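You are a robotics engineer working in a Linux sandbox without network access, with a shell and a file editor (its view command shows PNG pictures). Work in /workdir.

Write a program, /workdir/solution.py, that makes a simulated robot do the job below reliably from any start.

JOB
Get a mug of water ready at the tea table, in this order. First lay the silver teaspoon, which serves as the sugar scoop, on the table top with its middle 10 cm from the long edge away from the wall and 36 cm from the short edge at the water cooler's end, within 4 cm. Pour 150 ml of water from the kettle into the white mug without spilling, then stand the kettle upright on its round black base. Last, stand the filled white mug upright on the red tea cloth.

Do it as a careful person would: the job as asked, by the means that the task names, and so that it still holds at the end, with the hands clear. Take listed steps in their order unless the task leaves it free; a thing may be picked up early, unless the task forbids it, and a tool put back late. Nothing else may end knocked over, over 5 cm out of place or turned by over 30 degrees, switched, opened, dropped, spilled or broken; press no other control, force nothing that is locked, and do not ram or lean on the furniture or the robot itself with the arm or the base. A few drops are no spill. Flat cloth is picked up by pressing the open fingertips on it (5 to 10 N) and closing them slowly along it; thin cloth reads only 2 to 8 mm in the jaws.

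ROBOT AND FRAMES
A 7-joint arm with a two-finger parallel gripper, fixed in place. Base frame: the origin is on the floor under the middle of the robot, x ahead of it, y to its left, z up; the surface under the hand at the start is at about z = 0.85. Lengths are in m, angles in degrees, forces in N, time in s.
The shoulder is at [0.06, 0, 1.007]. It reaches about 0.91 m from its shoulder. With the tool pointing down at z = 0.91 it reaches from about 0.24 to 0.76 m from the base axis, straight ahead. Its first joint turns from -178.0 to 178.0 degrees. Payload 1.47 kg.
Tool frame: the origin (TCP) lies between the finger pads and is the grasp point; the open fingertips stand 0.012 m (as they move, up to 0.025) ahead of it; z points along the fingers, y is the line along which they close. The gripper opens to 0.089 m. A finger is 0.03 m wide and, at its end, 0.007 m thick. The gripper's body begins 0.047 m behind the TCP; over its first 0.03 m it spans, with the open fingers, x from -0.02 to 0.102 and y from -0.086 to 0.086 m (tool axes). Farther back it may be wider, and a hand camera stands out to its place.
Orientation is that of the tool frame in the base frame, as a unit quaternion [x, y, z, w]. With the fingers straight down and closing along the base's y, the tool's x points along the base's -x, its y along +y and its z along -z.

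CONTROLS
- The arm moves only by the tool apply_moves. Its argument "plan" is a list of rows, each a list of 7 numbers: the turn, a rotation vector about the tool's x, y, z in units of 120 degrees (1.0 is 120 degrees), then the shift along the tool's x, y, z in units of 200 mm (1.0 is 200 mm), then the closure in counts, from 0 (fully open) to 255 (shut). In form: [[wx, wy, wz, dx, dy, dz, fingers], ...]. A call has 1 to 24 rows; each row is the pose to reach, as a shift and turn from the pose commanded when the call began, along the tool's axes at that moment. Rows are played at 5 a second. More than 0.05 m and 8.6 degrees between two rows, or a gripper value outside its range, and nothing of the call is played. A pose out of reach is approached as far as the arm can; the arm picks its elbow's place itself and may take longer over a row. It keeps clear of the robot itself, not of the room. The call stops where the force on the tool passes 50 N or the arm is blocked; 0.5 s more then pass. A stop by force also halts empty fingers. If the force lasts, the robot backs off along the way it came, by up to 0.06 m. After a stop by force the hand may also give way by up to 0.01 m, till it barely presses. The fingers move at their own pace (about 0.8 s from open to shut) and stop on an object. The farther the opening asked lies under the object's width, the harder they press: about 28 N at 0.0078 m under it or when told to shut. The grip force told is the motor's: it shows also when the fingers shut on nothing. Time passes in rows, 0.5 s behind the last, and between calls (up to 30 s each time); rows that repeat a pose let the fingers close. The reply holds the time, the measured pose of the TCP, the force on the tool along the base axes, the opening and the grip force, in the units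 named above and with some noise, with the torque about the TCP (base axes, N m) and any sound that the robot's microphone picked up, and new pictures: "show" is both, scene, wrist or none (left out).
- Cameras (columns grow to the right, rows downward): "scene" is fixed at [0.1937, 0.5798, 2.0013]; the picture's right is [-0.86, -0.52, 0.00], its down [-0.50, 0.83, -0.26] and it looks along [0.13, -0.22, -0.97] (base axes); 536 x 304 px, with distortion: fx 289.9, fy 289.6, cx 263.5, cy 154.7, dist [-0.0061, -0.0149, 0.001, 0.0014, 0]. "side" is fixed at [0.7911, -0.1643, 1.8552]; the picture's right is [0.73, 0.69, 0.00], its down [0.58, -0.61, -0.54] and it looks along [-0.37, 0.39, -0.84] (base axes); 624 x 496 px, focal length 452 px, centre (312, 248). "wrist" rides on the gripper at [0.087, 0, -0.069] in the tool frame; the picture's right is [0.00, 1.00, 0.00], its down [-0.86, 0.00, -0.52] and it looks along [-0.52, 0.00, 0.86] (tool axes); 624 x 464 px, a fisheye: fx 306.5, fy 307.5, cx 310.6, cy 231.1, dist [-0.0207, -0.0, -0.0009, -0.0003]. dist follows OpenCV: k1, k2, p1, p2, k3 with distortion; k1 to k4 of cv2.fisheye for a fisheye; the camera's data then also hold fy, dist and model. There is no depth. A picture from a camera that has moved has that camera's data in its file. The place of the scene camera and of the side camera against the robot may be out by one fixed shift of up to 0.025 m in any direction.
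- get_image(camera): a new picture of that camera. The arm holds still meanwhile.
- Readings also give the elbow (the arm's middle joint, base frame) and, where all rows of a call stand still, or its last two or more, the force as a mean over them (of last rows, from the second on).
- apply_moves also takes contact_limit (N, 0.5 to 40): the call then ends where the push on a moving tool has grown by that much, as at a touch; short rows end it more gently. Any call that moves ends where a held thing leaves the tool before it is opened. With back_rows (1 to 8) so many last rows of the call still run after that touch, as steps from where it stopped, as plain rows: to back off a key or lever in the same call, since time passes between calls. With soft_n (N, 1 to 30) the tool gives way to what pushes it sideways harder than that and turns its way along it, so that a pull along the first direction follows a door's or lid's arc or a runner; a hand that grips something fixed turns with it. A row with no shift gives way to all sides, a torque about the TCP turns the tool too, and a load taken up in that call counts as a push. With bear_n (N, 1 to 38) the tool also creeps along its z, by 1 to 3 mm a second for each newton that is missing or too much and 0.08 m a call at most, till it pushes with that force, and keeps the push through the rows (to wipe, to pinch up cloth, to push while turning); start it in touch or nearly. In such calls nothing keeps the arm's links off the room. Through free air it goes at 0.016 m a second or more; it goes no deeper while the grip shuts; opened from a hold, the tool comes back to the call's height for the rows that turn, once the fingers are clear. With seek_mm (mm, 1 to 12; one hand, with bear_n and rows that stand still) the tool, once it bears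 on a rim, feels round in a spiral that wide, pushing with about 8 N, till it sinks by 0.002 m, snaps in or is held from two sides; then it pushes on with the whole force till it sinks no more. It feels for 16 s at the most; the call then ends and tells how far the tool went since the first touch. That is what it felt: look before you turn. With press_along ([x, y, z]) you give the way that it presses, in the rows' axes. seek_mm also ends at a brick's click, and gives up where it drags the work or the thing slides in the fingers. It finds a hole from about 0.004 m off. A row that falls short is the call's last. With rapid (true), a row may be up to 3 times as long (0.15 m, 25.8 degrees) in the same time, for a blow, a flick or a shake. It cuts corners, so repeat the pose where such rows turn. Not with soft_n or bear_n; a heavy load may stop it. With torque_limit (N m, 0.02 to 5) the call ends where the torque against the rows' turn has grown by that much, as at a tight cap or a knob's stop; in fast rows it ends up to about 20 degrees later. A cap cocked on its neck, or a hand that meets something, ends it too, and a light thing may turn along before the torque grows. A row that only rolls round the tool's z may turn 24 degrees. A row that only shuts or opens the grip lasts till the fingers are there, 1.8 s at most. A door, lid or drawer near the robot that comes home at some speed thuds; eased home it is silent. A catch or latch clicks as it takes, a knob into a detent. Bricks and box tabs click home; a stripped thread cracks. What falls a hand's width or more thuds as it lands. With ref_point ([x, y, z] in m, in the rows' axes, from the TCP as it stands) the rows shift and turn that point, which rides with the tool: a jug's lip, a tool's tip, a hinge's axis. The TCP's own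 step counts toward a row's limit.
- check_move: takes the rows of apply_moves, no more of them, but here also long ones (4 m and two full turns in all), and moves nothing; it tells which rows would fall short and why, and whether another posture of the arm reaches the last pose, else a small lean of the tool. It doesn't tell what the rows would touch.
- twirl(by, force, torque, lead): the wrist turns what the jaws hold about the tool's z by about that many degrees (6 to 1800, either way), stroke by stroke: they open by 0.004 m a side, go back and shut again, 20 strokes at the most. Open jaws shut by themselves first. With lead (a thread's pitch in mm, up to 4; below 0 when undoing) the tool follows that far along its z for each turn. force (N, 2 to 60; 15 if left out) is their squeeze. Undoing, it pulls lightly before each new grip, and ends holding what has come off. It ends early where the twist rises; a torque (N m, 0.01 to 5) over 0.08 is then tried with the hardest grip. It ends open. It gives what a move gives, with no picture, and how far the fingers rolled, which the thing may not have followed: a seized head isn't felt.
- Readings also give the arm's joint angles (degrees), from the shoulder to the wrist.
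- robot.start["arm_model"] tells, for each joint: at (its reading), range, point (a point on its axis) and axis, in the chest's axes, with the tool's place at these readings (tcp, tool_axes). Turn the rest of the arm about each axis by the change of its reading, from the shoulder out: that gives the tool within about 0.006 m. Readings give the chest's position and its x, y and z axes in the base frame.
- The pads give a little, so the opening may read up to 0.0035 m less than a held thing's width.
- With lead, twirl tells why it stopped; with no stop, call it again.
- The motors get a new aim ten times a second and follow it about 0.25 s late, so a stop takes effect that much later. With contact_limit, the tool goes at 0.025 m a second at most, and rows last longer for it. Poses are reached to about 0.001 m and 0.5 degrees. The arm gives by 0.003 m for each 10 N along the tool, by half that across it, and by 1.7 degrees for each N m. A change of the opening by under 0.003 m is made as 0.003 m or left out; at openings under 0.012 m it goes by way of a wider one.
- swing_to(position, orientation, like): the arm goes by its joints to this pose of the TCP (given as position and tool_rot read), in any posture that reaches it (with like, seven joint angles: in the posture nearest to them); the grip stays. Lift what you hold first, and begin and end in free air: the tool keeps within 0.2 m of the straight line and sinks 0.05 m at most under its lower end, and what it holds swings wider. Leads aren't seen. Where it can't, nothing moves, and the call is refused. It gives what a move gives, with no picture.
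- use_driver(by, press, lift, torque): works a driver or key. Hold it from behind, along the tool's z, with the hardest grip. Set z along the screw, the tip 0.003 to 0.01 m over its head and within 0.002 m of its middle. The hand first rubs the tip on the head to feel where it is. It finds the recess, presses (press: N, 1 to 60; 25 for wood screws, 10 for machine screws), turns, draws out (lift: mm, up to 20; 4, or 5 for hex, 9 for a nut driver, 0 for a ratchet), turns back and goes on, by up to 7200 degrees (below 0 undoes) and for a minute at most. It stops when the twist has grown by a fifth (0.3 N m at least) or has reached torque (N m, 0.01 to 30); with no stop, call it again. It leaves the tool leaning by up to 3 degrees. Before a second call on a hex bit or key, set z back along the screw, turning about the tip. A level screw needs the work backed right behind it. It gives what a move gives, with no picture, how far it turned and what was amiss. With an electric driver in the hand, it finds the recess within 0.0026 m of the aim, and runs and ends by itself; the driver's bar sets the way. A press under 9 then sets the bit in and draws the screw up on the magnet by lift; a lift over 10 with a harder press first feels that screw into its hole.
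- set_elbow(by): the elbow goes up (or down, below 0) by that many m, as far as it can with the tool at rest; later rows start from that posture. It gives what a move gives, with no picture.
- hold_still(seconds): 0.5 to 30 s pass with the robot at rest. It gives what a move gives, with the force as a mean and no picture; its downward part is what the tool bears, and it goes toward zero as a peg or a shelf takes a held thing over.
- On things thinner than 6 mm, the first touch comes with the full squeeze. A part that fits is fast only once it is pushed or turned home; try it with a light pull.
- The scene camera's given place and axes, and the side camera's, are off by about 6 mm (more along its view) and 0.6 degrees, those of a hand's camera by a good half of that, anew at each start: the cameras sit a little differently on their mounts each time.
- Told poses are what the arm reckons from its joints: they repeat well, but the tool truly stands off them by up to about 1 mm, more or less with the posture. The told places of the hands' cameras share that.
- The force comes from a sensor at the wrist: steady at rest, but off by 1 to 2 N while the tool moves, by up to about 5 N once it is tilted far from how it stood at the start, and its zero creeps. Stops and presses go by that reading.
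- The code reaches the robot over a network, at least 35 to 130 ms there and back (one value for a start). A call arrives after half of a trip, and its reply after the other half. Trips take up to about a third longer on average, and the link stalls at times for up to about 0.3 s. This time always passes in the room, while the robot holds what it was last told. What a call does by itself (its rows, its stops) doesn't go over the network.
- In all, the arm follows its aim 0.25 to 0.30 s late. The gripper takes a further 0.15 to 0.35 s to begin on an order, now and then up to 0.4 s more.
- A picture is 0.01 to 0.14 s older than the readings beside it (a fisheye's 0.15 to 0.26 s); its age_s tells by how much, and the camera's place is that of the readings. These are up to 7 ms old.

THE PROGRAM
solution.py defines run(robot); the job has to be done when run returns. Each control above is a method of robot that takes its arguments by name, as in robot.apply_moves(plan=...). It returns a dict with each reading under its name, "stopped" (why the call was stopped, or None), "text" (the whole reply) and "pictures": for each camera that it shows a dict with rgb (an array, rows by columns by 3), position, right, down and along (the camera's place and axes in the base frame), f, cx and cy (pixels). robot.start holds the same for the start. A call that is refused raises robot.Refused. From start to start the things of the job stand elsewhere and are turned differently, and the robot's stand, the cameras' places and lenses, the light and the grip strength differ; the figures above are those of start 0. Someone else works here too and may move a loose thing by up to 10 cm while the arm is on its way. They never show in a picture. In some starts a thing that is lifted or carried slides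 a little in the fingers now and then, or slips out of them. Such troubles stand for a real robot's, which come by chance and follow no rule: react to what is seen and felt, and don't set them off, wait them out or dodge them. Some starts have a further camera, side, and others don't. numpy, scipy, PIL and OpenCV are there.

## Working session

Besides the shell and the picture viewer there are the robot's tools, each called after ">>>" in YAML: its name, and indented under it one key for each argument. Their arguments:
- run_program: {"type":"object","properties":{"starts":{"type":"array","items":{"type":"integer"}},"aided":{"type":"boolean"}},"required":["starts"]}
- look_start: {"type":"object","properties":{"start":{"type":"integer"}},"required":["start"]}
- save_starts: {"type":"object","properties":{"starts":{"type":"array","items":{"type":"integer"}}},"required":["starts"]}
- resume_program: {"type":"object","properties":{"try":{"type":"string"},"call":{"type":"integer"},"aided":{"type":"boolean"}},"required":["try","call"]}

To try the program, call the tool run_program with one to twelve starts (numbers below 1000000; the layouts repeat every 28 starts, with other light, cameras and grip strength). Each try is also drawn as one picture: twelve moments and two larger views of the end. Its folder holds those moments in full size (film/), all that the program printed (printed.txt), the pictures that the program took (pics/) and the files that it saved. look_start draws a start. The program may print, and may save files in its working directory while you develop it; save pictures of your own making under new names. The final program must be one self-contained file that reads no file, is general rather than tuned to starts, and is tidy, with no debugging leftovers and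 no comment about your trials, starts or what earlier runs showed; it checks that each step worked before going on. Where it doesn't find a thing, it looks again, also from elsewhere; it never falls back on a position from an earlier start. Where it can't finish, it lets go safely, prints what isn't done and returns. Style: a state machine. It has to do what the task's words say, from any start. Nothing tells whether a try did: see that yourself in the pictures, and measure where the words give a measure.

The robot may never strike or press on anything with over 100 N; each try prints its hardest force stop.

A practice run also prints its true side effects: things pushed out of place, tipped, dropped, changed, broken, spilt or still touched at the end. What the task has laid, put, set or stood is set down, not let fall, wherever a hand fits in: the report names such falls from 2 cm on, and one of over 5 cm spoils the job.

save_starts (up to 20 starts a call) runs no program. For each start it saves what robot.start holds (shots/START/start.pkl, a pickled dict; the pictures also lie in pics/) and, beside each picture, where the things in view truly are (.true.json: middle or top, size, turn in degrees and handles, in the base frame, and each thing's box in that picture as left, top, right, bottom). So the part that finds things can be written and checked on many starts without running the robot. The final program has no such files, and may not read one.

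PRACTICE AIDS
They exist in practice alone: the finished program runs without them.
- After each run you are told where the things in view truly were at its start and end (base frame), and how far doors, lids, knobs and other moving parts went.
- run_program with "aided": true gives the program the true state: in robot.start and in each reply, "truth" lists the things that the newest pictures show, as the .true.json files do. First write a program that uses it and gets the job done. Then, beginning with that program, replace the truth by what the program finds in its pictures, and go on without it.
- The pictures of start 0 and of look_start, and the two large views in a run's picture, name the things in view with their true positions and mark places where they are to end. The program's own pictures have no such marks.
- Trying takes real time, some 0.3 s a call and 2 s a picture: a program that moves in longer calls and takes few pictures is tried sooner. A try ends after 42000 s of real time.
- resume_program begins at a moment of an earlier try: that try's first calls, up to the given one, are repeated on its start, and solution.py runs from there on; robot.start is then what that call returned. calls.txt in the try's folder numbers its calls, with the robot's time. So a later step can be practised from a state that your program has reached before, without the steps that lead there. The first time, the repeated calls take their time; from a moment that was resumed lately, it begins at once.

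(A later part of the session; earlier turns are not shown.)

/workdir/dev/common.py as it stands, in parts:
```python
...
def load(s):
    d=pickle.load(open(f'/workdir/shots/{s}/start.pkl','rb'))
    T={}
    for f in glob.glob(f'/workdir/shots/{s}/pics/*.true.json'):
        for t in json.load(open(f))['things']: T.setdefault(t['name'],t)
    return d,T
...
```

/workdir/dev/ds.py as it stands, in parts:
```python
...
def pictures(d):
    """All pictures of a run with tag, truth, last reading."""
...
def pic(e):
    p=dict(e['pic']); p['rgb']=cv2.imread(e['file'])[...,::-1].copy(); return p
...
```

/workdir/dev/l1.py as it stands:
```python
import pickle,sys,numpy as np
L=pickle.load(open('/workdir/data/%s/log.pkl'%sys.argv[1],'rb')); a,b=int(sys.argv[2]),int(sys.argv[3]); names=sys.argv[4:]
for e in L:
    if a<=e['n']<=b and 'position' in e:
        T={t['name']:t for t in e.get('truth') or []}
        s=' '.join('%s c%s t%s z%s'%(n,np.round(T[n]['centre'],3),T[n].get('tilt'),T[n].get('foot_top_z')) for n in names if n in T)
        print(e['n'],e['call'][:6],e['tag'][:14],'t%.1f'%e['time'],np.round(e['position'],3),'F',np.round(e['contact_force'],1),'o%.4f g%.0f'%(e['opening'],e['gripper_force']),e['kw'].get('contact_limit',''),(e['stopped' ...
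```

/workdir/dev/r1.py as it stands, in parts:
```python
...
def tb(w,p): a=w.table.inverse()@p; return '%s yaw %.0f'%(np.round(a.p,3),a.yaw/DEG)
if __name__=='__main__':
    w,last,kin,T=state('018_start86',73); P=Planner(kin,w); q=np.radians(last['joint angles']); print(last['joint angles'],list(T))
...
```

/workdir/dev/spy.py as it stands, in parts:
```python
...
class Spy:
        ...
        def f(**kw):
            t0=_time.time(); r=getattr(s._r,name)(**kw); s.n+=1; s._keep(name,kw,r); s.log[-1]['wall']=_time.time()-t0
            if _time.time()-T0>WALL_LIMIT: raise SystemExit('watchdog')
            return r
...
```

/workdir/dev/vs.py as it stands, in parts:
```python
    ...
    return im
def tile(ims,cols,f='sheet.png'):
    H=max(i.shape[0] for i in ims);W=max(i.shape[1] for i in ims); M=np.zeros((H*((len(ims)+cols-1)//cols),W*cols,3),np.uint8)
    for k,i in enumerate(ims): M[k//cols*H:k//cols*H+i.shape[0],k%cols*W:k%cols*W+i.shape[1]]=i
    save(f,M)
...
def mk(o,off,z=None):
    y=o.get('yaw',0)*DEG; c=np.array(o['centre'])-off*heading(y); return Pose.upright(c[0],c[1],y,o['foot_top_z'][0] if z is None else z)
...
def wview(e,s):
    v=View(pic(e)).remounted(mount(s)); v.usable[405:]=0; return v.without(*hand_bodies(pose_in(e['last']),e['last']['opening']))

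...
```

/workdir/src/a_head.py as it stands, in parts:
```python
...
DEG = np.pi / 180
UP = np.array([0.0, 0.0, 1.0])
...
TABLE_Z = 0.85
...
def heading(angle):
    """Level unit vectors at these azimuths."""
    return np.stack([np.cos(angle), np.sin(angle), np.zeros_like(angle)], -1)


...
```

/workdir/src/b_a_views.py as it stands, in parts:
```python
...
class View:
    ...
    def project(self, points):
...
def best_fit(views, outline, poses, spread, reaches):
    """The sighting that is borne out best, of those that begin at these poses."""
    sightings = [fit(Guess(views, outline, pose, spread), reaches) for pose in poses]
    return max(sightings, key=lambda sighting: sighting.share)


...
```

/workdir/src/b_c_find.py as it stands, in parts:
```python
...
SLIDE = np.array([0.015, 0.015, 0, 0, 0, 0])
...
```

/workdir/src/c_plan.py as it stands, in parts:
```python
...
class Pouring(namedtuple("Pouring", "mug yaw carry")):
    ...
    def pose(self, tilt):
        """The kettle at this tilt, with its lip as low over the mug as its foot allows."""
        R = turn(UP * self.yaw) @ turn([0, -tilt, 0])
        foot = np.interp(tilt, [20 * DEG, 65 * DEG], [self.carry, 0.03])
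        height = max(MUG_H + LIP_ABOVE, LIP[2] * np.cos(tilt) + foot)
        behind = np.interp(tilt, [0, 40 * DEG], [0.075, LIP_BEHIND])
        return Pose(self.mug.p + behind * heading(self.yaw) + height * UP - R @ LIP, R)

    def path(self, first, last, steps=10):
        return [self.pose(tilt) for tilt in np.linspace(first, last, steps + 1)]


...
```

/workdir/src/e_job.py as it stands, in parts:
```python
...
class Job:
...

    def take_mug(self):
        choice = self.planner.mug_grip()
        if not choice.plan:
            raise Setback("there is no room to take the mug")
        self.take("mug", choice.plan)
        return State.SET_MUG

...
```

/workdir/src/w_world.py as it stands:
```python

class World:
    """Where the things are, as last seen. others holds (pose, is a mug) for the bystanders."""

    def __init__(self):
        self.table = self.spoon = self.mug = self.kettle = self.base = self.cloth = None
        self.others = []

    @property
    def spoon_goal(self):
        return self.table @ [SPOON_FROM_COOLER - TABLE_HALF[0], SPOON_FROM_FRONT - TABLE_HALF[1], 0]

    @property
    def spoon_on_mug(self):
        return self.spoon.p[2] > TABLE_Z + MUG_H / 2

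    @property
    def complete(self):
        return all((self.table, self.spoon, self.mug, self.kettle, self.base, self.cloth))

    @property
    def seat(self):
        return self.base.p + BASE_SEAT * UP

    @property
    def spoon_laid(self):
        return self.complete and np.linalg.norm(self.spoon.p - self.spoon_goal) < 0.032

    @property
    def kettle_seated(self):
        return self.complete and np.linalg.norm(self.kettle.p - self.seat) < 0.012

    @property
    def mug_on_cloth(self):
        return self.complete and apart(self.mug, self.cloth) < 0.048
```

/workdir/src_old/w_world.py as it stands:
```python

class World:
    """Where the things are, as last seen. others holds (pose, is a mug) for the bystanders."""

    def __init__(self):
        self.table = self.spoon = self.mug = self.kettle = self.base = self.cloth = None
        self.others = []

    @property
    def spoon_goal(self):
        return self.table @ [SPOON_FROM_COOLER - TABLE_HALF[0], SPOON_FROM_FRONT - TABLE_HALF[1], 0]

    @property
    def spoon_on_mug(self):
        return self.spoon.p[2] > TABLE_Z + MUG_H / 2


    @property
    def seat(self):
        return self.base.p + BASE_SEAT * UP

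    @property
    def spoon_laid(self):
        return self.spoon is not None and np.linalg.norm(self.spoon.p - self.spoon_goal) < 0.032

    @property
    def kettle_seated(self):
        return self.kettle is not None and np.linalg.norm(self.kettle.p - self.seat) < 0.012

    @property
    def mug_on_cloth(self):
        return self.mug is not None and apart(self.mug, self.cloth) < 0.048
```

View /workdir/data/018_start97/film.png

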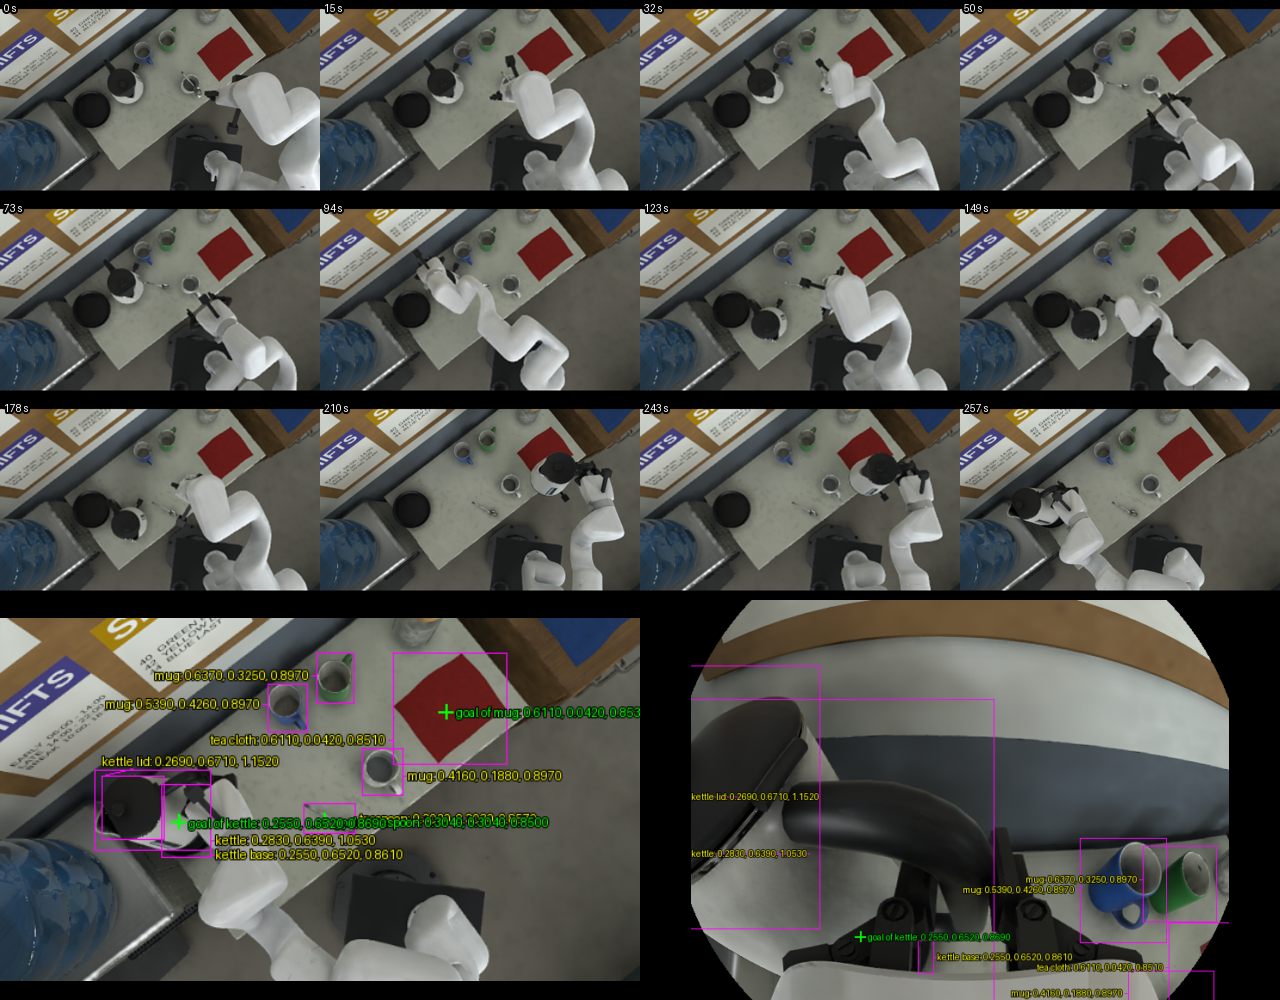

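```bash
cd /workdir/dev; cat > l2.py <<'E'
import pickle,sys,glob,numpy as np
for d in sorted(glob.glob('/workdir/data/01[38]*')):
    try: L=pickle.load(open(d+'/log.pkl','rb'))
    except: continue
    for name,lo,hi in(('mug',0.068,0.084),('teaspoon',0.003,0.016)):
        out=[]
        for e in L:
            if 'position' in e and lo<e['opening']<hi and e['gripper_force']>10 and e['call']!='hold_still':
                c=[t for t in e.get('truth') or [] if t['name']==name and np.linalg.norm(np.array(t['centre'])-e['position'])<0.09]
                if c:
                    s='%.0f(%.0f,t%s)'%(1000*(e['position'][2]-c[0]['centre'][2]),1000*(c[0]['foot_top_z'][0]-.85),c[0].get('tilt'))
                    if not out or s!=out[-1][1]: out.append((e['n'],s))
        if out: print(d[-12:],name,' '.join('%d:%s'%o for o in out)[:420])
E
python3 l2.py; python3 l1.py 018_start97 16 21 teaspoon
```

```text
/013_start57 mug 102:25(0,t0) 103:25(18,t0) 107:25(13,t0) 108:25(1,t0)
/013_start57 teaspoon 15:15(92,t3) 16:15(127,t3) 18:15(31,t3) 19:15(13,t3) 20:15(1,t3)
/013_start58 teaspoon 16:19(93,t1) 17:19(127,t1) 18:19(193,t1) 22:19(127,t1) 23:19(31,t1) 24:19(14,t1) 25:19(1,t1)
/013_start63 teaspoon 15:15(92,t4) 16:15(128,t4) 17:15(127,t4) 18:15(30,t4) 19:15(13,t4) 20:15(2,t4)
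/013_start65 mug 108:25(0,t0) 109:25(18,t0) 111:26(19,t0) 113:26(12,t0) 114:25(1,t0)
/013_start65 teaspoon 16:18(92,t2) 17:18(127,t2) 20:18(128,t1) 21:18(127,t1) 23:17(31,t1) 24:17(13,t1) 25:18(1,t1)
/013_start66 teaspoon 15:15(92,t3) 16:15(127,t3) 18:15(31,t3) 19:15(13,t3) 20:15(1,t3)
/013_start68 teaspoon 15:15(92,t3) 16:15(128,t3) 17:15(127,t3) 18:15(30,t3) 19:15(12,t3) 20:15(1,t3)
/013_start69 mug 97:24(0,t0) 98:24(18,t0) 100:25(19,t0) 102:24(13,t0) 103:24(1,t0)
/013_start69 teaspoon 15:16(92,t3) 16:15(127,t3) 18:15(31,t3) 19:15(13,t3) 20:16(1,t3)
/013_start71 teaspoon 15:18(92,t3) 16:18(128,t3) 17:18(127,t3) 18:18(31,t3) 19:18(14,t1) 20:17(2,t1)
/013_start72 teaspoon 15:16(93,t1) 16:16(127,t1)
/013_start74 mug 100:24(0,t0) 101:24(18,t0) 103:27(12,t1) 105:27(6,t1) 106:28(0,t1)
/013_start74 teaspoon 16:18(93,t1) 17:18(128,t1) 18:18(194,t1) 20:19(189,t4) 21:18(189,t4) 22:19(124,t4) 23:19(28,t4) 24:19(10,t4) 25:18(-2,t4)
/013_start76 teaspoon 16:18(92,t3) 17:18(127,t3) 18:18(127,t1) 20:18(128,t1) 21:18(128,t2) 22:19(125,t3) 23:18(29,t3) 24:19(11,t3) 25:19(-1,t3)
018_start100 mug 92:25(0,t0) 106:27(0,t0) 107:28(12,t0) 108:28(11,t0) 110:28(13,t0) 112:28(12,t0)
018_start100 teaspoon 16:16(92,t2) 17:16(25,t2) 18:16(13,t2) 19:16(0,t2)
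018_start106 mug 83:26(0,t0) 97:27(0,t0) 98:27(12,t0) 99:27(11,t0) 101:27(13,t0) 103:28(12,t0) 105:27(13,t0) 107:27(12,t0) 109:27(13,t0) 111:27(12,t0) 113:27(13,t0) 117:27(0,t0) 127:28(0,t0) 128:28(13,t0) 129:28(10,t0) 130:29(1,t0)
018_start106 teaspoon 16:16(92,t4) 17:16(25,t1) 18:15(13,t1) 19:16(1,t2)
018_start108 mug 85:25(0,t0) 99:26(0,t0) 100:26(12,t0) 101:27(12,t0) 103:26(12,t0) 107:27(14,t0) 109:27(12,t0) 111:26(12,t0) 113:27(12,t0) 115:27(13,t0) 117:27(12,t0) 119:26(0,t0) 129:27(0,t0) 130:37(3,t1) 131:37(0,t1) 133:40(0,t0) 156:25(0,t0) 157:25(16,t0) 158:25(11,t0) 159:26(1,t0)
018_start108 teaspoon 16:16(92,t4) 17:16(24,t4) 18:16(13,t4) 19:16(0,t4)
018_start110 mug 114:25(0,t0) 128:26(0,t0) 129:27(12,t0) 132:26(13,t0) 134:27(12,t0) 136:27(13,t0) 138:26(12,t0) 140:27(13,t0) 142:27(12,t0) 144:27(13,t0) 146:26(12,t0) 148:26(0,t0) 158:29(0,t0) 159:36(4,t1) 160:37(0,t1) 161:37(1,t0) 162:37(4,t1) 163:37(0,t1) 164:36(0,t0) 179:25(0,t0) 180:41(0,t0) 182:40(0,t0) 184:41(0,t0) 185:40(0,t0) 200:25(0,t0) 201:29(12,t0) 202:40(0,t1) 203:41(-1,t1) 204:41(0,t1) 205:40(-1,t1)
018_start110 teaspoon 45:15(93,t1) 46:15(26,t1) 47:15(14,t1) 48:15(2,t1)
/018_start84 mug 91:25(0,t0) 105:26(0,t0) 106:26(12,t0) 117:26(13,t0) 119:26(12,t0) 125:26(0,t0) 135:27(0,t0) 136:27(14,t0) 137:27(10,t1) 138:28(0,t0)
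/018_start84 teaspoon 16:16(92,t2) 17:15(25,t2) 18:15(13,t2) 19:16(0,t2)
/018_start85 teaspoon 16:16(92,t3) 17:16(24,t3) 18:16(13,t3) 19:16(0,t3)
/018_start86 teaspoon 16:19(91,t9) 17:19(9,t88) 18:19(-2,t88) 19:20(-10,t88)
/018_start91 mug 88:26(0,t0) 103:27(12,t0) 108:26(12,t0) 110:27(13,t0) 112:27(12,t0) 114:27(13,t0) 116:27(12,t0) 118:27(13,t0) 120:27(12,t0) 122:27(0,t0) 132:28(0,t0) 133:28(11,t1) 134:29(10,t0) 135:28(1,t0)
/018_start91 teaspoon 16:15(91,t8) 17:15(23,t8) 18:15(10,t8) 19:15(-1,t8)
/018_start93 mug 93:25(0,t0) 107:26(0,t0) 108:26(12,t0) 109:27(12,t0) 111:27(13,t0) 113:27(12,t0) 115:26(13,t0) 117:27(12,t0) 119:27(13,t0) 121:27(12,t0) 125:27(12,t1)
/018_start93 teaspoon 16:19(92,t3) 17:21(20,t3) 18:21(10,t4) 19:19(0,t1)
/018_start96 teaspoon 16:16(92,t2) 17:15(25,t2) 18:16(13,t2) 19:16(1,t2)
/018_start97 teaspoon 18:16(91,t6) 66:18(-2,t7) 67:18(22,t7) 68:18(10,t7) 69:18(-1,t6)
16 apply_ take_spoon:fee t32.3 [0.428 0.202 0.967] F [-0.1  0.3  0.3] o0.0276 g0 4  teaspoon c[0.429 0.201 0.951] t3 z[0.942, 0.96]
18 apply_ take_spoon t34.9 [0.428 0.202 0.967] F [-0.1  0.3  0.3] o0.0068 g28   teaspoon c[0.428 0.202 0.951] t6 z[0.941, 0.961]
19 apply_ lay_spoon t37.3 [0.303 0.304 0.976] F [-0.2 -0.2  0.9] o0.0000 g22  stopped in row 7: the held thing left th teaspoon c[0.412 0.359 0.857] t8 z[0.848, 0.866]
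20 apply_ recover:go t39.8 [0.303 0.304 0.976] F [0.1 0.2 0.5] o0.0279 g0   teaspoon c[0.413 0.359 0.857] t5 z[0.849, 0.865]
21 apply_ recover:go t41.8 [0.303 0.304 1.066] F [0.  0.2 0.3] o0.0279 g0   teaspoon c[0.413 0.359 0.857] t5 z[0.849, 0.865]
```

```bash
cd /workdir/dev; cat > r3.py <<'E'
from vs import *
ims=[]
for s in (84,91,93,100,106,108,110):
    P=pictures('/workdir/data/018_start%d'%s)
    e=[e for e in P if e['cam']=='wrist' and e['tag'].startswith('take_mug') and 'close' in e['tag']][0]
    im=pic(e)['rgb'][120:400,150:470].copy(); im=cv2.resize(im,None,fx=1.4,fy=1.4); cv2.putText(im,str(s),(5,25),0,0.8,(255,255,0),2); ims.append(im)
P=pictures('/workdir/data/018_start110')
e=[e for e in P if e['cam']=='wrist' and e['tag'].startswith('take_mug') and 'between' in e['tag']][0]; ims.append(cv2.resize(pic(e)['rgb'],None,fx=.72,fy=.72))
P=pictures('/workdir/data/018_start108')
e=[e for e in P if e['cam']=='wrist' and e['tag'].startswith('pour')][2]; ims.append(cv2.resize(pic(e)['rgb'],None,fx=.72,fy=.72))
tile(ims,3,'sheet.png')
E
python3 r3.py; cat common.py
```

```text
import pickle, json, glob, os, numpy as np, cv2
def load(s):
    d=pickle.load(open(f'/workdir/shots/{s}/start.pkl','rb'))
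    T={}
    for f in glob.glob(f'/workdir/shots/{s}/pics/*.true.json'):
        for t in json.load(open(f))['things']: T.setdefault(t['name'],t)
    return d,T
def save(p,rgb): cv2.imwrite(p,np.ascontiguousarray(rgb[...,::-1]))
```

View /workdir/dev/sheet.png

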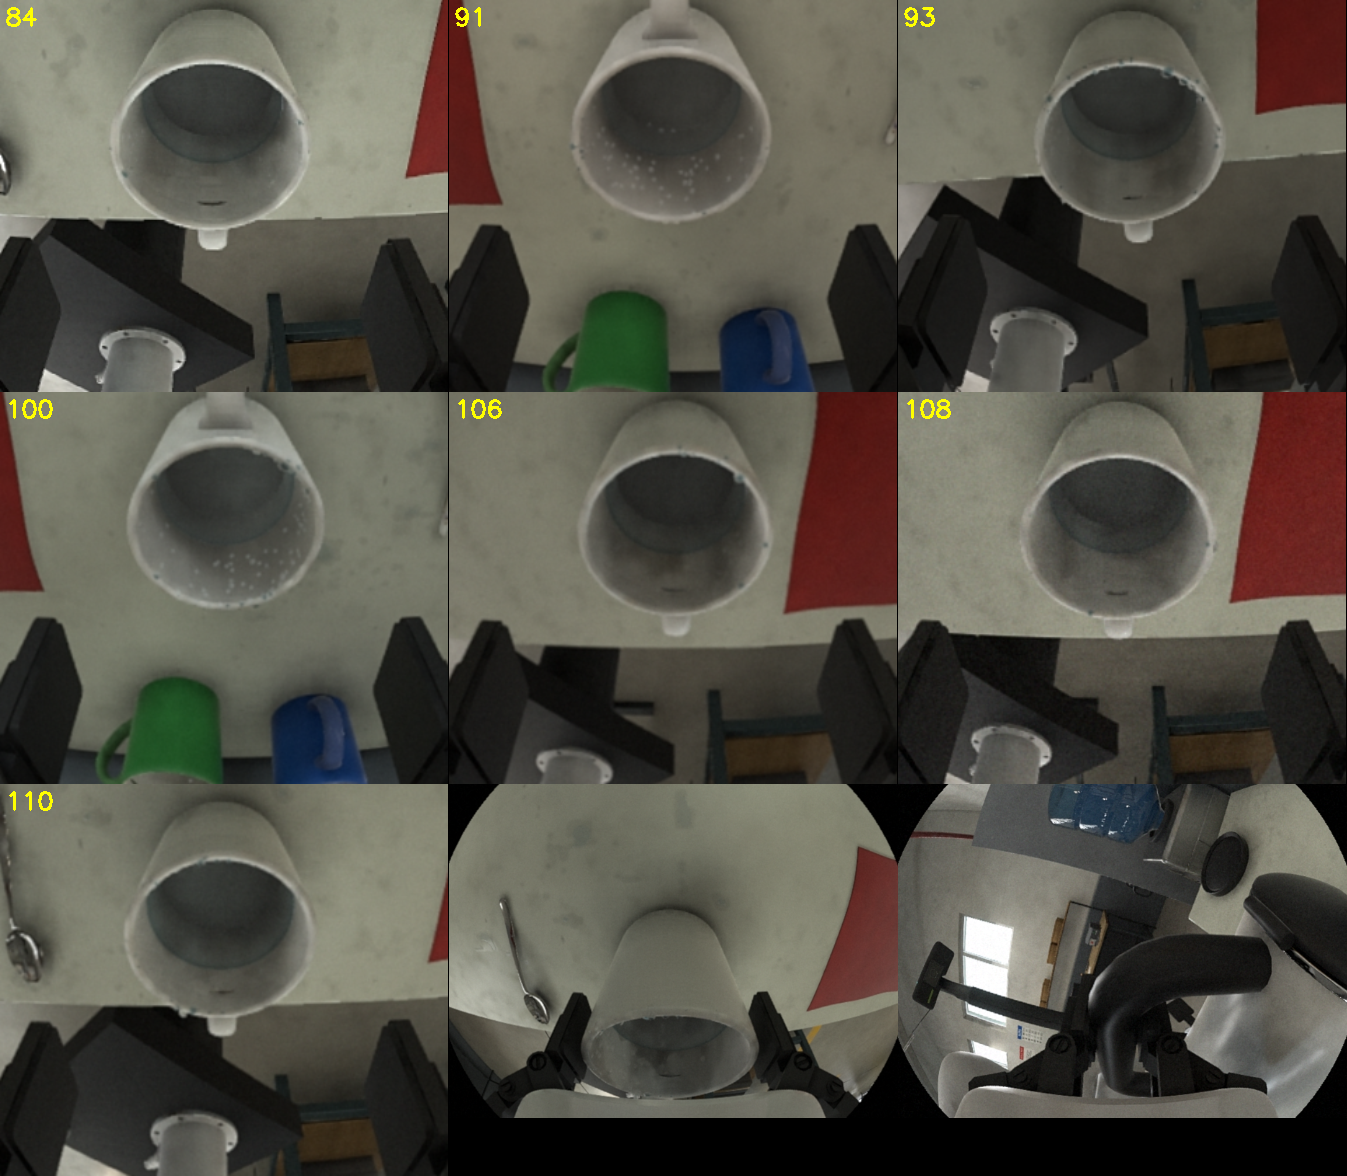

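```bash
cd /workdir/dev; sed -n 1,200p ../src/b_a_views.py; cat ../src/b_b_shapes.py
```

```text
# ---------------------------------------------------------------------------------------------
# Pictures, and the two ways of reading them: probing for colours and fitting outlines
# ---------------------------------------------------------------------------------------------

def ramp(value, low, high):
    return np.clip((value - low) / (high - low), 0, 1)


def blur(image, sigma):
    return cv2.GaussianBlur(image, (0, 0), sigma)


def read(image, pixels):
    """The image's values at these pixels, interpolated."""
    return map_coordinates(image, [pixels[..., 1], pixels[..., 0]], order=1, mode="nearest")


def read_colours(rgb, pixels):
    return np.column_stack([read(rgb[..., channel], pixels) for channel in range(3)])


class View:
    """A picture with its camera."""

    def __init__(self, picture):
        u, _, v = np.linalg.svd(np.column_stack([picture[k] for k in ("right", "down", "along")]))
        self.pose = Pose(picture["position"], u @ v)
        self.focal = np.array([picture["f"], picture.get("fy", picture["f"])])
        self.centre = np.array([picture["cx"], picture["cy"]])
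        self.fisheye = picture.get("model") == "fisheye"
        self.dist = picture.get("dist", np.zeros(5))
        self.rgb = blur(np.asarray(picture["rgb"], np.float32), 0.6)
        self.usable = np.zeros(self.rgb.shape[:2], np.uint8)
        self.usable[3:-3, 3:-3] = 1
        if self.fisheye:
            rows, columns = np.indices(self.usable.shape)
            self.usable[np.hypot(columns - self.centre[0], rows - self.centre[1]) > 312] = 0
        self.balance(np.percentile(self.rgb.mean(2), 80))

    def balance(self, table_colour):
        """Works out the cues, from colours scaled so that the table top reads as 1."""
        tone = self.rgb / np.float32(table_colour)
        red, green, blue = np.moveaxis(tone, 2, 0)
        grey, top = tone.mean(2), tone.max(2) + 0.1
        brush = cv2.getStructuringElement(cv2.MORPH_ELLIPSE, (9, 9))
        streaks = sum(cv2.morphologyEx(grey, kind, brush)
                      for kind in (cv2.MORPH_TOPHAT, cv2.MORPH_BLACKHAT))
        self.cues = {
            "grey": grey,
            "dark": ramp(top, 0.65, 0.45),
            "red": ramp((red - np.maximum(green, blue)) / top, 0.36, 0.5),
            "tan": ramp(np.minimum(green - blue, red - green) / top, 0.08, 0.16) * ramp(top, 0.85, 1.05),
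            "vivid": ramp((np.maximum(green, blue) - red) / top, 0.25, 0.42),
            "white": ramp((blue - green) / top, 0.01, 0.05) * ramp(grey, 0.25, 0.45),
            "thin": ramp(blur(streaks, 1.2), 0.04, 0.22)}

    def remounted(self, correction):
        view = copy.copy(self)
        view.pose = self.pose @ correction
        return view

    def project(self, points):
        x, y, z = np.moveaxis((points - self.pose.p) @ self.pose.R, -1, 0)
        k = self.dist
        if self.fisheye:
            r = np.hypot(x, y) + 1e-9
            angle = np.arctan2(r, z)
            scale = angle * np.polyval([k[3], k[2], k[1], k[0], 1], np.minimum(angle, 1.4) ** 2) / r
            flat = [x * scale, y * scale]
        else:
            x, y = x / np.maximum(z, 1e-3), y / np.maximum(z, 1e-3)
            r2 = np.minimum(x * x + y * y, 2)
            scale = np.polyval([k[4], k[1], k[0], 1], r2)
            flat = [x * scale + 2 * k[2] * x * y + k[3] * (r2 + 2 * x * x),
                    y * scale + 2 * k[3] * x * y + k[2] * (r2 + 2 * y * y)]
        return np.stack(flat, -1) * self.focal + self.centre

    def sees(self, pixels):
        limits = np.array(self.usable.shape[::-1]) - 1
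        column, row = np.moveaxis(np.clip(pixels + 0.5, 0, limits).astype(int), -1, 0)
        return self.usable[row, column] > 0

    def without(self, *bodies):
        """This view, less what these convex bodies cover. Each is given as points."""
        view = copy.copy(self)
        view.usable = self.usable.copy()
        for points in bodies:
            hull = cv2.convexHull(np.clip(self.project(points), -5000, 5000).astype(np.int32))
            cv2.fillConvexPoly(view.usable, hull, 0)
        return view

    def within(self, body):
        view = copy.copy(self)
        view.usable = self.usable - self.without(body).usable
        return view

    def edges(self, pose, outline, reach):
        """Looks for the picture's edges within reach pixels of a thing's outline.

        Gives the outline's points in view, the normals there, the edges' places along these
        normals and how clear each edge is.
        """
        points, tangents, outward, signs = outline(pose.inverse() @ self.pose.p)
        pixels, ahead, out = (self.project(pose @ (points + 1e-4 * d))
                              for d in (0, tangents, outward))
        normals = unit((ahead - pixels) @ [[0, 1], [-1, 0]])
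        normals *= np.sign(np.sum(normals * (out - pixels), 1))[:, None]
        seen = self.sees(pixels + 2 * normals) & self.sees(pixels - 2 * normals)
        points, pixels, normals, signs = points[seen], pixels[seen], normals[seen], signs[seen]
        offsets = np.arange(-reach - 1.5, reach + 1.6, 0.5)
        profiles = read(self.cues["grey"], pixels[:, None] + offsets[:, None] * normals[:, None])
        rise = (profiles[:, 4:] - profiles[:, :-4]) / (profiles[:, 4:] + profiles[:, :-4] + 0.4)
        rise, offsets = np.where(signs[:, None], signs[:, None] * rise, np.abs(rise)), offsets[2:-2]
        peaks = (rise[:, 1:-1] >= rise[:, :-2]) & (rise[:, 1:-1] > rise[:, 2:])
        appeal = peaks * np.sqrt(np.maximum(rise[:, 1:-1], 0)) / (1 + (offsets[1:-1] / reach) ** 2)
        best, each = appeal.argmax(1) + 1, np.arange(len(points))
        before, peak, after = (rise[each, best + i] for i in (-1, 0, 1))
        fine = np.clip(0.25 * (after - before) / np.maximum(2 * peak - before - after, 1e-6), -1, 1)
        clarity = ramp(peak, 0.008, 0.04) * peaks.any(1)
        return points, normals, np.sum(pixels * normals, 1) + offsets[best] + fine, clarity


Guess = namedtuple("Guess", "views outline pose spread pivot least_points", defaults=(None, 20))
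Sighting = namedtuple("Sighting", "pose share")
FIXED = np.zeros(6)


def nudge(x):
    return Pose(x[:3], turn(x[3:]))


def fit_together(guesses, reaches, camera_spread=FIXED):
    """Moves things, and the camera on its mount, till their outlines lie on the pictures' edges.

    A spread tells how far something may be off: three shifts and three turns, about its pivot
    or else its origin. Gives for each thing its pose and the share of its outline that is borne
    out, and then the camera's correction.
    """
    spreads = np.array([guess.spread for guess in guesses] + [camera_spread], float)
    free = spreads > 0

    def poses(x):
        steps = np.zeros_like(spreads)
        steps[free] = x * spreads[free]
        pivots = [guess.pivot or Pose() for guess in guesses]
        return [guess.pose @ pivot @ nudge(step) @ pivot.inverse()
                for guess, pivot, step in zip(guesses, pivots, steps)], nudge(steps[-1])

    def misses(x):
        things, camera = poses(x)
        return np.concatenate([
            np.sum(view.remounted(camera).project(things[i] @ points) * normals, 1) - places
            for i, view, (points, normals, places, _) in found])

    x = np.zeros(free.sum())
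    for reach in reaches:
        things, camera = poses(x)
        found = [(i, view, view.remounted(camera).edges(things[i], guess.outline, reach))
                 for i, guess in enumerate(guesses) for view in guess.views]
        clarity = np.concatenate([edges[3] for _, _, edges in found])
        for _ in range(3):
            miss = misses(x)
            slopes = np.array([(misses(x + 0.01 * step) - miss) / 0.01 for step in np.eye(len(x))])
            weighted = slopes * clarity / (1 + (3 * miss / reach) ** 2) ** 2
            x = x - np.linalg.solve(weighted @ slopes.T + 4 * np.eye(len(x)), weighted @ miss + 4 * x)
    owner = np.concatenate([np.full(len(edges[3]), i) for i, _, edges in found])
    borne_out = (np.abs(misses(x)) < 1.5) & (clarity > 0.2)
    things, camera = poses(x)
    return [Sighting(pose, borne_out[owner == i].sum() / max((owner == i).sum(), guess.least_points))
            for i, (guess, pose) in enumerate(zip(guesses, things))], camera


def fit(guess, reaches):
    return fit_together([guess], reaches)[0][0]


def best_fit(views, outline, poses, spread, reaches):
    """The sighting that is borne out best, of those that begin at these poses."""
    sightings = [fit(Guess(views, outline, pose, spread), reaches) for pose in poses]
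    return max(sightings, key=lambda sighting: sighting.share)


def probe(views, cue, points, least=0.4):
    """The cue's mean over each set of points (sets, points, 3), for each view that shows it."""
    means = []
    for view in views:
        pixels = view.project(points)
        seen = view.sees(pixels)
        mean = np.sum(read(view.cues[cue], pixels) * seen, -1) / np.maximum(seen.sum(-1), 1)
        means.append(np.ma.masked_where(seen.mean(-1) < least, mean))
    return np.ma.array(means)


def spread_over(places, yaws, points):
    """The points of a thing for each of its places and yaws."""
    return places[:, None] + points @ turn(np.outer(yaws, UP)).transpose(0, 2, 1)


# ---------------------------------------------------------------------------------------------
# Outlines. Each gives, for an eye in the thing's frame, the points that the eye sees on it, the
# outline's way there, the way outward, and whether outside is brighter (1), darker (-1) or either.
# ---------------------------------------------------------------------------------------------

def joined(*parts):
    return tuple(np.concatenate(column) for column in zip(*parts))


def kept(part, keep):
    return tuple(column[keep] for column in part)


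def line(start, end, outward, sign, count):
    return (np.linspace(start, end, count), np.tile(unit(np.subtract(end, start)), (count, 1)),
            np.tile(outward, (count, 1)), np.full(count, sign))


def circle(radius, z, sign, count):
    outward = ring(1, 0, count)
    return radius * outward + z * UP, np.cross(UP, outward), outward, np.full(count, sign)


def fingers_outline(eye):
    lines = (((-0.014, 0.0444, -0.022), (-0.014, 0.0444, 0.006), (-1, -1, 0), 12),
             ((-0.010, 0.0444, 0.0096), (0.010, 0.0444, 0.0096), (0, -1, 1), 12),
             ((0.016, 0.0475, 0.0088), (0.016, 0.0505, 0.0088), (1, 0, 1), 6),
             ((0.016, 0.0512, 0.007), (0.016, 0.0512, -0.003), (0, 1, 0), 8),
             ((0.009, 0.0675, -0.0394), (0.009, 0.0745, -0.0467), (0, 1, 1), 8))
    return joined(*(line(*(np.array(a[:3]) * [1, side, 1]), 1, a[3])
                    for a in lines for side in (-1, 1)))


def table_outline(eye):
    corners = np.array([[-1, -1, 0], [1, -1, 0], [1, 1, 0], [-1, 1, 0]]) * [*TABLE_HALF, 0]
    sides = zip(corners, np.roll(corners, -1, 0), (40, 24, 20, 24))
    return joined(*(line(a + 0.03 * (b - a), b - 0.03 * (b - a), unit(a + b), -1, count)
                    for a, b, count in sides))


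def base_outline(eye):
    rim, foot = circle(BASE_R, BASE_H, 1, 48), circle(BASE_R - 0.002, 0.001, 1, 48)
    return joined(kept(rim, np.sum(rim[2] * (eye - rim[0]), 1) < 0),
                  kept(foot, np.sum(foot[2] * (eye - foot[0]), 1) > 0))


def mug_outline(eye):
    return joined(circle(MUG_INNER_R, MUG_H, 1, 32), circle(MUG_R, MUG_H, -1, 32))


def spoon_outline(eye):
    rim, _, outward, signs = circle(1, 0, 0, 32)
    bowl = (rim * [0.0215, 0.014, 0] + SPOON_BOWL + 0.013 * UP,
            unit(np.cross(UP, outward) * [0.0215, 0.014, 0]), outward, signs)
    return joined(bowl, *(line((-0.064, side * 0.0045, 0.006), (0.02, side * 0.002, 0.01),
                               (0, side, 0), 0, 10) for side in (-1, 1)))


def handle_line(count):
    """Points along the middle of the kettle's handle, and its way there."""
    lengths = np.r_[0, np.cumsum(np.linalg.norm(np.diff(HANDLE_KNOTS, axis=0), axis=1))]
    curve, at = PchipInterpolator(lengths, HANDLE_KNOTS), np.linspace(0, lengths[-1], count)
    return curve(at), unit(curve(at, 1))


def kettle_outline(eye):
    middle, way = handle_line(36)
    across, signs = unit(np.cross(way, middle - eye)), np.ones(len(middle))
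    handle = [(middle + side * HANDLE_R * across, way, side * across, signs) for side in (-1, 1)]
    _, way, outward, signs = (column[..., ::-1] for column in circle(1, 0, 1, 24))
    collar = (COLLAR_AT + COLLAR_R * outward, way, np.tile([-1, 0, 0], (24, 1)), signs)
    lid = circle(LID_R, LID_H, 1, 60)
    parts = joined(*handle, kept(collar, outward @ unit(eye - COLLAR_AT) > 0.4),
                   kept(lid, np.abs(lid[2][:, 0]) < 0.9), circle(KETTLE_R, 0.005, 1, 32))
    sight = parts[0][:, None] + np.linspace(0.015, 0.2, 16)[:, None] * unit(eye - parts[0])[:, None]
    radius = np.interp(sight[..., 2], [0, LID_H, LID_H + 0.008, LID_H + 0.014],
                       [KETTLE_R - 0.003, LID_R - 0.002, 0.05, 0], right=0)
    return kept(parts, np.all(np.hypot(sight[..., 0], sight[..., 1]) >= radius, 1))
```

```bash
cd /workdir/dev; cat ../src/b_c_find.py
```

```text
# ---------------------------------------------------------------------------------------------
# Finding things: a coarse search by colour, then a fit of the outline at the likeliest places
# ---------------------------------------------------------------------------------------------

SLIDE = np.array([0.015, 0.015, 0, 0, 0, 0])
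SLIDE_AND_TURN = SLIDE + [0, 0, 0, 0, 0, 10 * DEG]
ALL_YAWS = np.arange(0, 360, 5) * DEG


def grid(half_x, half_y, step):
    xs, ys = (step * np.arange(-(half // step), half // step + 1) for half in (half_x, half_y))
    return np.array(list(itertools.product(xs, ys, [0])))


def disc(radius, z):
    return np.vstack([ring(radius, z, 12), ring(radius / 2, z, 6), z * UP])


def drum(radius, top_radius, height):
    return np.vstack([ring(radius, 0, 20), ring(top_radius, height, 20)])


def block(x0, x1, half_y, z0, z1):
    return np.array(list(itertools.product((x0, x1), (-half_y, half_y), (z0, z1))))


MUG_BODIES = [drum(MUG_R + 0.003, MUG_R + 0.003, MUG_H), block(0.03, 0.082, 0.011, 0.02, 0.09)]
KETTLE_BODIES = [drum(KETTLE_R + 0.003, LID_R + 0.005, LID_H + 0.01),
                 block(0.105, 0.137, 0.015, 0.035, 0.185), block(0.05, 0.12, 0.015, 0.165, 0.195)]
BASE_BODIES = [drum(BASE_R + 0.004, BASE_R + 0.004, BASE_H)]
JAR_BODIES = [drum(JAR_R + 0.008, JAR_R + 0.008, JAR_H)]


def peaks(scores, places, count, gap):
    """The indices of the highest scores whose places lie at least gap apart."""
    scores, found = np.ma.filled(scores, -1.0).copy(), []
    for _ in range(count):
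        found.append(int(np.argmax(scores)))
        scores[np.linalg.norm(places - places[found[-1]], axis=1) < gap] = -2
    return found


def average(views, cue, points):
    return probe(views, cue, points[None]).mean(0).filled(0)[0]


def likely_places(views, cue, places, points, around, count):
    """The places where the cue is strongest on a thing's points, as against those round it."""
    on, off = (probe(views, cue, places[:, None] + part) for part in (points, around))
    return places[peaks(on.mean(0) - off.mean(0) + 0.5 * on.min(0), places, count, 0.05)]


def likely_turns(views, cue, place, points, count):
    scores = probe(views, cue, spread_over(place[None], ALL_YAWS, points)).mean(0)
    return [Pose(place, turn(UP * ALL_YAWS[i])) for i in peaks(scores, heading(ALL_YAWS), count, 0.4)]


def find_table(views):
    """The table: a rectangle ahead of the robot that is brighter than what lies round it."""
    edge, _, outward, _ = (column[::2] for column in table_outline(None))
    poses, scores = [], []
    for yaw in np.arange(-120, 31, 3) * DEG:
        places = Pose.upright(0, 0, yaw) @ (grid(0.25, 0.15, 0.025) + [0, 0.58, 0])
        inside, outside = (spread_over(places, [yaw], edge + d * outward) for d in (-0.025, 0.025))
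        score = 0
        for view in views:
            a, b = view.project(inside), view.project(outside)
            contrast = np.log((read(view.cues["grey"], a) + 0.1) / (read(view.cues["grey"], b) + 0.1))
            score += np.mean(ramp(contrast, 0.05, 0.25) * view.sees(a) * view.sees(b), 1)
        poses.append(Pose(places[np.argmax(score)], turn(UP * yaw)))
        scores.append(score.max())
    return best_fit(views, table_outline, [poses[np.argmax(scores)]], 2 * SLIDE_AND_TURN,
                    (20, 12, 8, 4, 3))


def find_kettle(views, places, seats):
    """The kettle, by its dark lid and handle. It stands at one of the places or of the seats."""
    spots = likely_places(views, "dark", places, disc(LID_R - 0.006, LID_H),
                          ring(LID_R + 0.015, LID_H, 12), 3)
    sightings = []
    for spot in [*spots, *seats]:
        poses = likely_turns(views, "dark", spot, handle_line(24)[0], 3)
        sightings.append(best_fit(views, kettle_outline, poses, SLIDE_AND_TURN, (12, 6, 3)))
    rough = max(sightings, key=lambda sighting: sighting.share).pose
    return best_fit(views, kettle_outline, [rough], SLIDE_AND_TURN + [0, 0, 0.01, 0, 0, 0], (6, 3, 2))


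def find_base(views, places):
    spots = likely_places(views, "dark", places, disc(BASE_R - 0.006, BASE_SEAT),
                          ring(BASE_R + 0.015, 0, 12), 2)
    return best_fit(views, base_outline, map(Pose, spots), SLIDE, (10, 5, 2))


def find_mugs(views, places):
    """What may be mugs, by their rims: a list of (its sighting, whether it is white)."""
    rim, inside = ring(MUG_R - 0.002, MUG_H, 16), ring(MUG_R - 0.016, MUG_H, 8)
    wall = np.vstack([ring(MUG_R - 0.006, z, 10) for z in (0.01, 0.04)])
    handle = np.array([(0.055, 0, 0.082), (0.066, 0, 0.075), (0.072, 0, 0.06), (0.066, 0, 0.04)])
    mugs = []
    for spot in likely_places(views, "thin", places, rim, inside, 6):
        pose, share = best_fit(views, mug_outline, [Pose(spot)], SLIDE, (6, 3, 2))
        white = average(views, "vivid", pose @ wall) < 0.25
        (pose,) = likely_turns(views, "white" if white else "vivid", pose.p, handle, 1)
        mugs.append((Sighting(pose, share), white))
    return mugs


def find_jar(views, places):
    """The sugar jar, by its wooden lid."""
    lid = disc(JAR_R - 0.008, JAR_H)
    (spot,) = likely_places(views, "tan", places, lid, ring(JAR_R + 0.008, JAR_H, 16), 1)
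    return Sighting(Pose(spot), average(views, "tan", spot + lid))


def find_cloth(views, table):
    """The middle of the red patch on the table, and how much of a cloth it makes."""
    cells = grid(*TABLE_HALF, 0.005)
    red = probe(views, "red", (table @ cells)[:, None]).max(0).filled(0) > 0.5
    if red.sum() < 3:
        return Sighting(table, 0.0)
    (x, y), _, _ = cv2.minAreaRect(np.float32(cells[red, :2]))
    return Sighting(table @ Pose([x, y, 0]), red.sum() * 0.005 ** 2 / CLOTH_AREA)


def fit_spoon(views, places, pivot):
    """The spoon, by its glints. The point pivot of its own frame is at one of the places."""
    stem = np.linspace([-0.066, 0, 0.006], [0.02, 0, 0.01], 10)
    bowl = SPOON_BOWL + ring(1, 0.012, 8) * [0.015, 0.009, 1]
    turns = np.repeat(turn(np.outer(np.arange(0, 360, 4) * DEG, UP)), len(places), 0)
    middles = np.tile(places, (len(turns) // len(places), 1)) - turns @ pivot
    scores = sum(probe(views, "thin", middles[:, None] + part @ turns.transpose(0, 2, 1)).mean(0)
                 for part in (stem, bowl))
    likeliest = peaks(scores, np.hstack([middles, 0.05 * turns[:, 0]]), 4, 0.008)
    pose, share = best_fit(views, spoon_outline, [Pose(middles[i], turns[i]) for i in likeliest],
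                           SLIDE_AND_TURN / 2, (4, 3, 2))
    glint = min(average(views, "thin", pose @ part) for part in (stem, bowl))
    return Sighting(pose, share * ramp(glint, 0.1, 0.3))


def find_spoon(views, places, table, mug):
    """The spoon, across the mug's rim or on the table."""
    sightings = [fit_spoon(views, mug @ grid(0.02, 0.02, 0.004) + (MUG_H - SPOON_SAG) * UP, 0 * UP)]
    top = table @ grid(*(TABLE_HALF - 0.014), 0.021)
    views = [view.within(top).without(*(mug @ body for body in MUG_BODIES)) for view in views]
    for spot in likely_places(views, "thin", places, disc(0.012, 0.012), ring(0.035, 0, 12), 3):
        sightings.append(fit_spoon(views, spot + grid(0.012, 0.012, 0.004), SPOON_BOWL))
    return max(sightings, key=lambda sighting: sighting.share)
```

```bash
cd /workdir/dev; cat > r4.py <<'E'
from vs import *
def wmug(e):
    L=pickle.load(open(os.path.dirname(os.path.dirname(e['file']))+'/log.pkl','rb'))
    return mk([t for t in L[0]['truth'] if t['name']=='mug'][0],0.019,TABLE_Z)
def unwrap(v,mug,r=0.036):
    az=np.arctan2(*(mug.p-v.pose.p)[[1,0]])+np.arange(-110,111,0.6)*DEG; z=np.arange(0.1,-0.005,-0.0003)
    P=mug.p+r*heading(az)[None]+z[:,None,None]*UP; uv=v.project(P).astype(np.float32)
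    im=cv2.remap(v.rgb,uv[...,0],uv[...,1],cv2.INTER_CUBIC); im=np.clip(im*255/np.percentile(im,95),0,255).astype(np.uint8)
    for k in range(0,100,10): y=int(round((0.1-k/1000)/0.0003)); im[y,:8]=(255,255,0); cv2.putText(im,str(k),(10,y+4),0,0.35,(255,255,0),1)
    return im
def closeups():
    for s in (84,91,93,100,106,108,110):
        P=pictures('/workdir/data/018_start%d'%s)
        for e in [e for e in P if e['cam']=='wrist' and e['tag'].startswith('take_mug') and 'close' in e['tag']][:2]:
            v=wview(e,s); m=best_fit([v],mug_outline,[wmug(e)],SLIDE/3,(14,7,3,2)); yield s,v,m
if __name__=='__main__':
    ims=[]
    for s,v,m in closeups():
        im=unwrap(v,m.pose); cv2.putText(im,'%d q%.2f'%(s,m.share),(100,25),0,0.7,(255,255,0),2); ims.append(im)
    tile(ims,3,'sheet.png')
E
python3 r4.py
```

```text
(no output)
```

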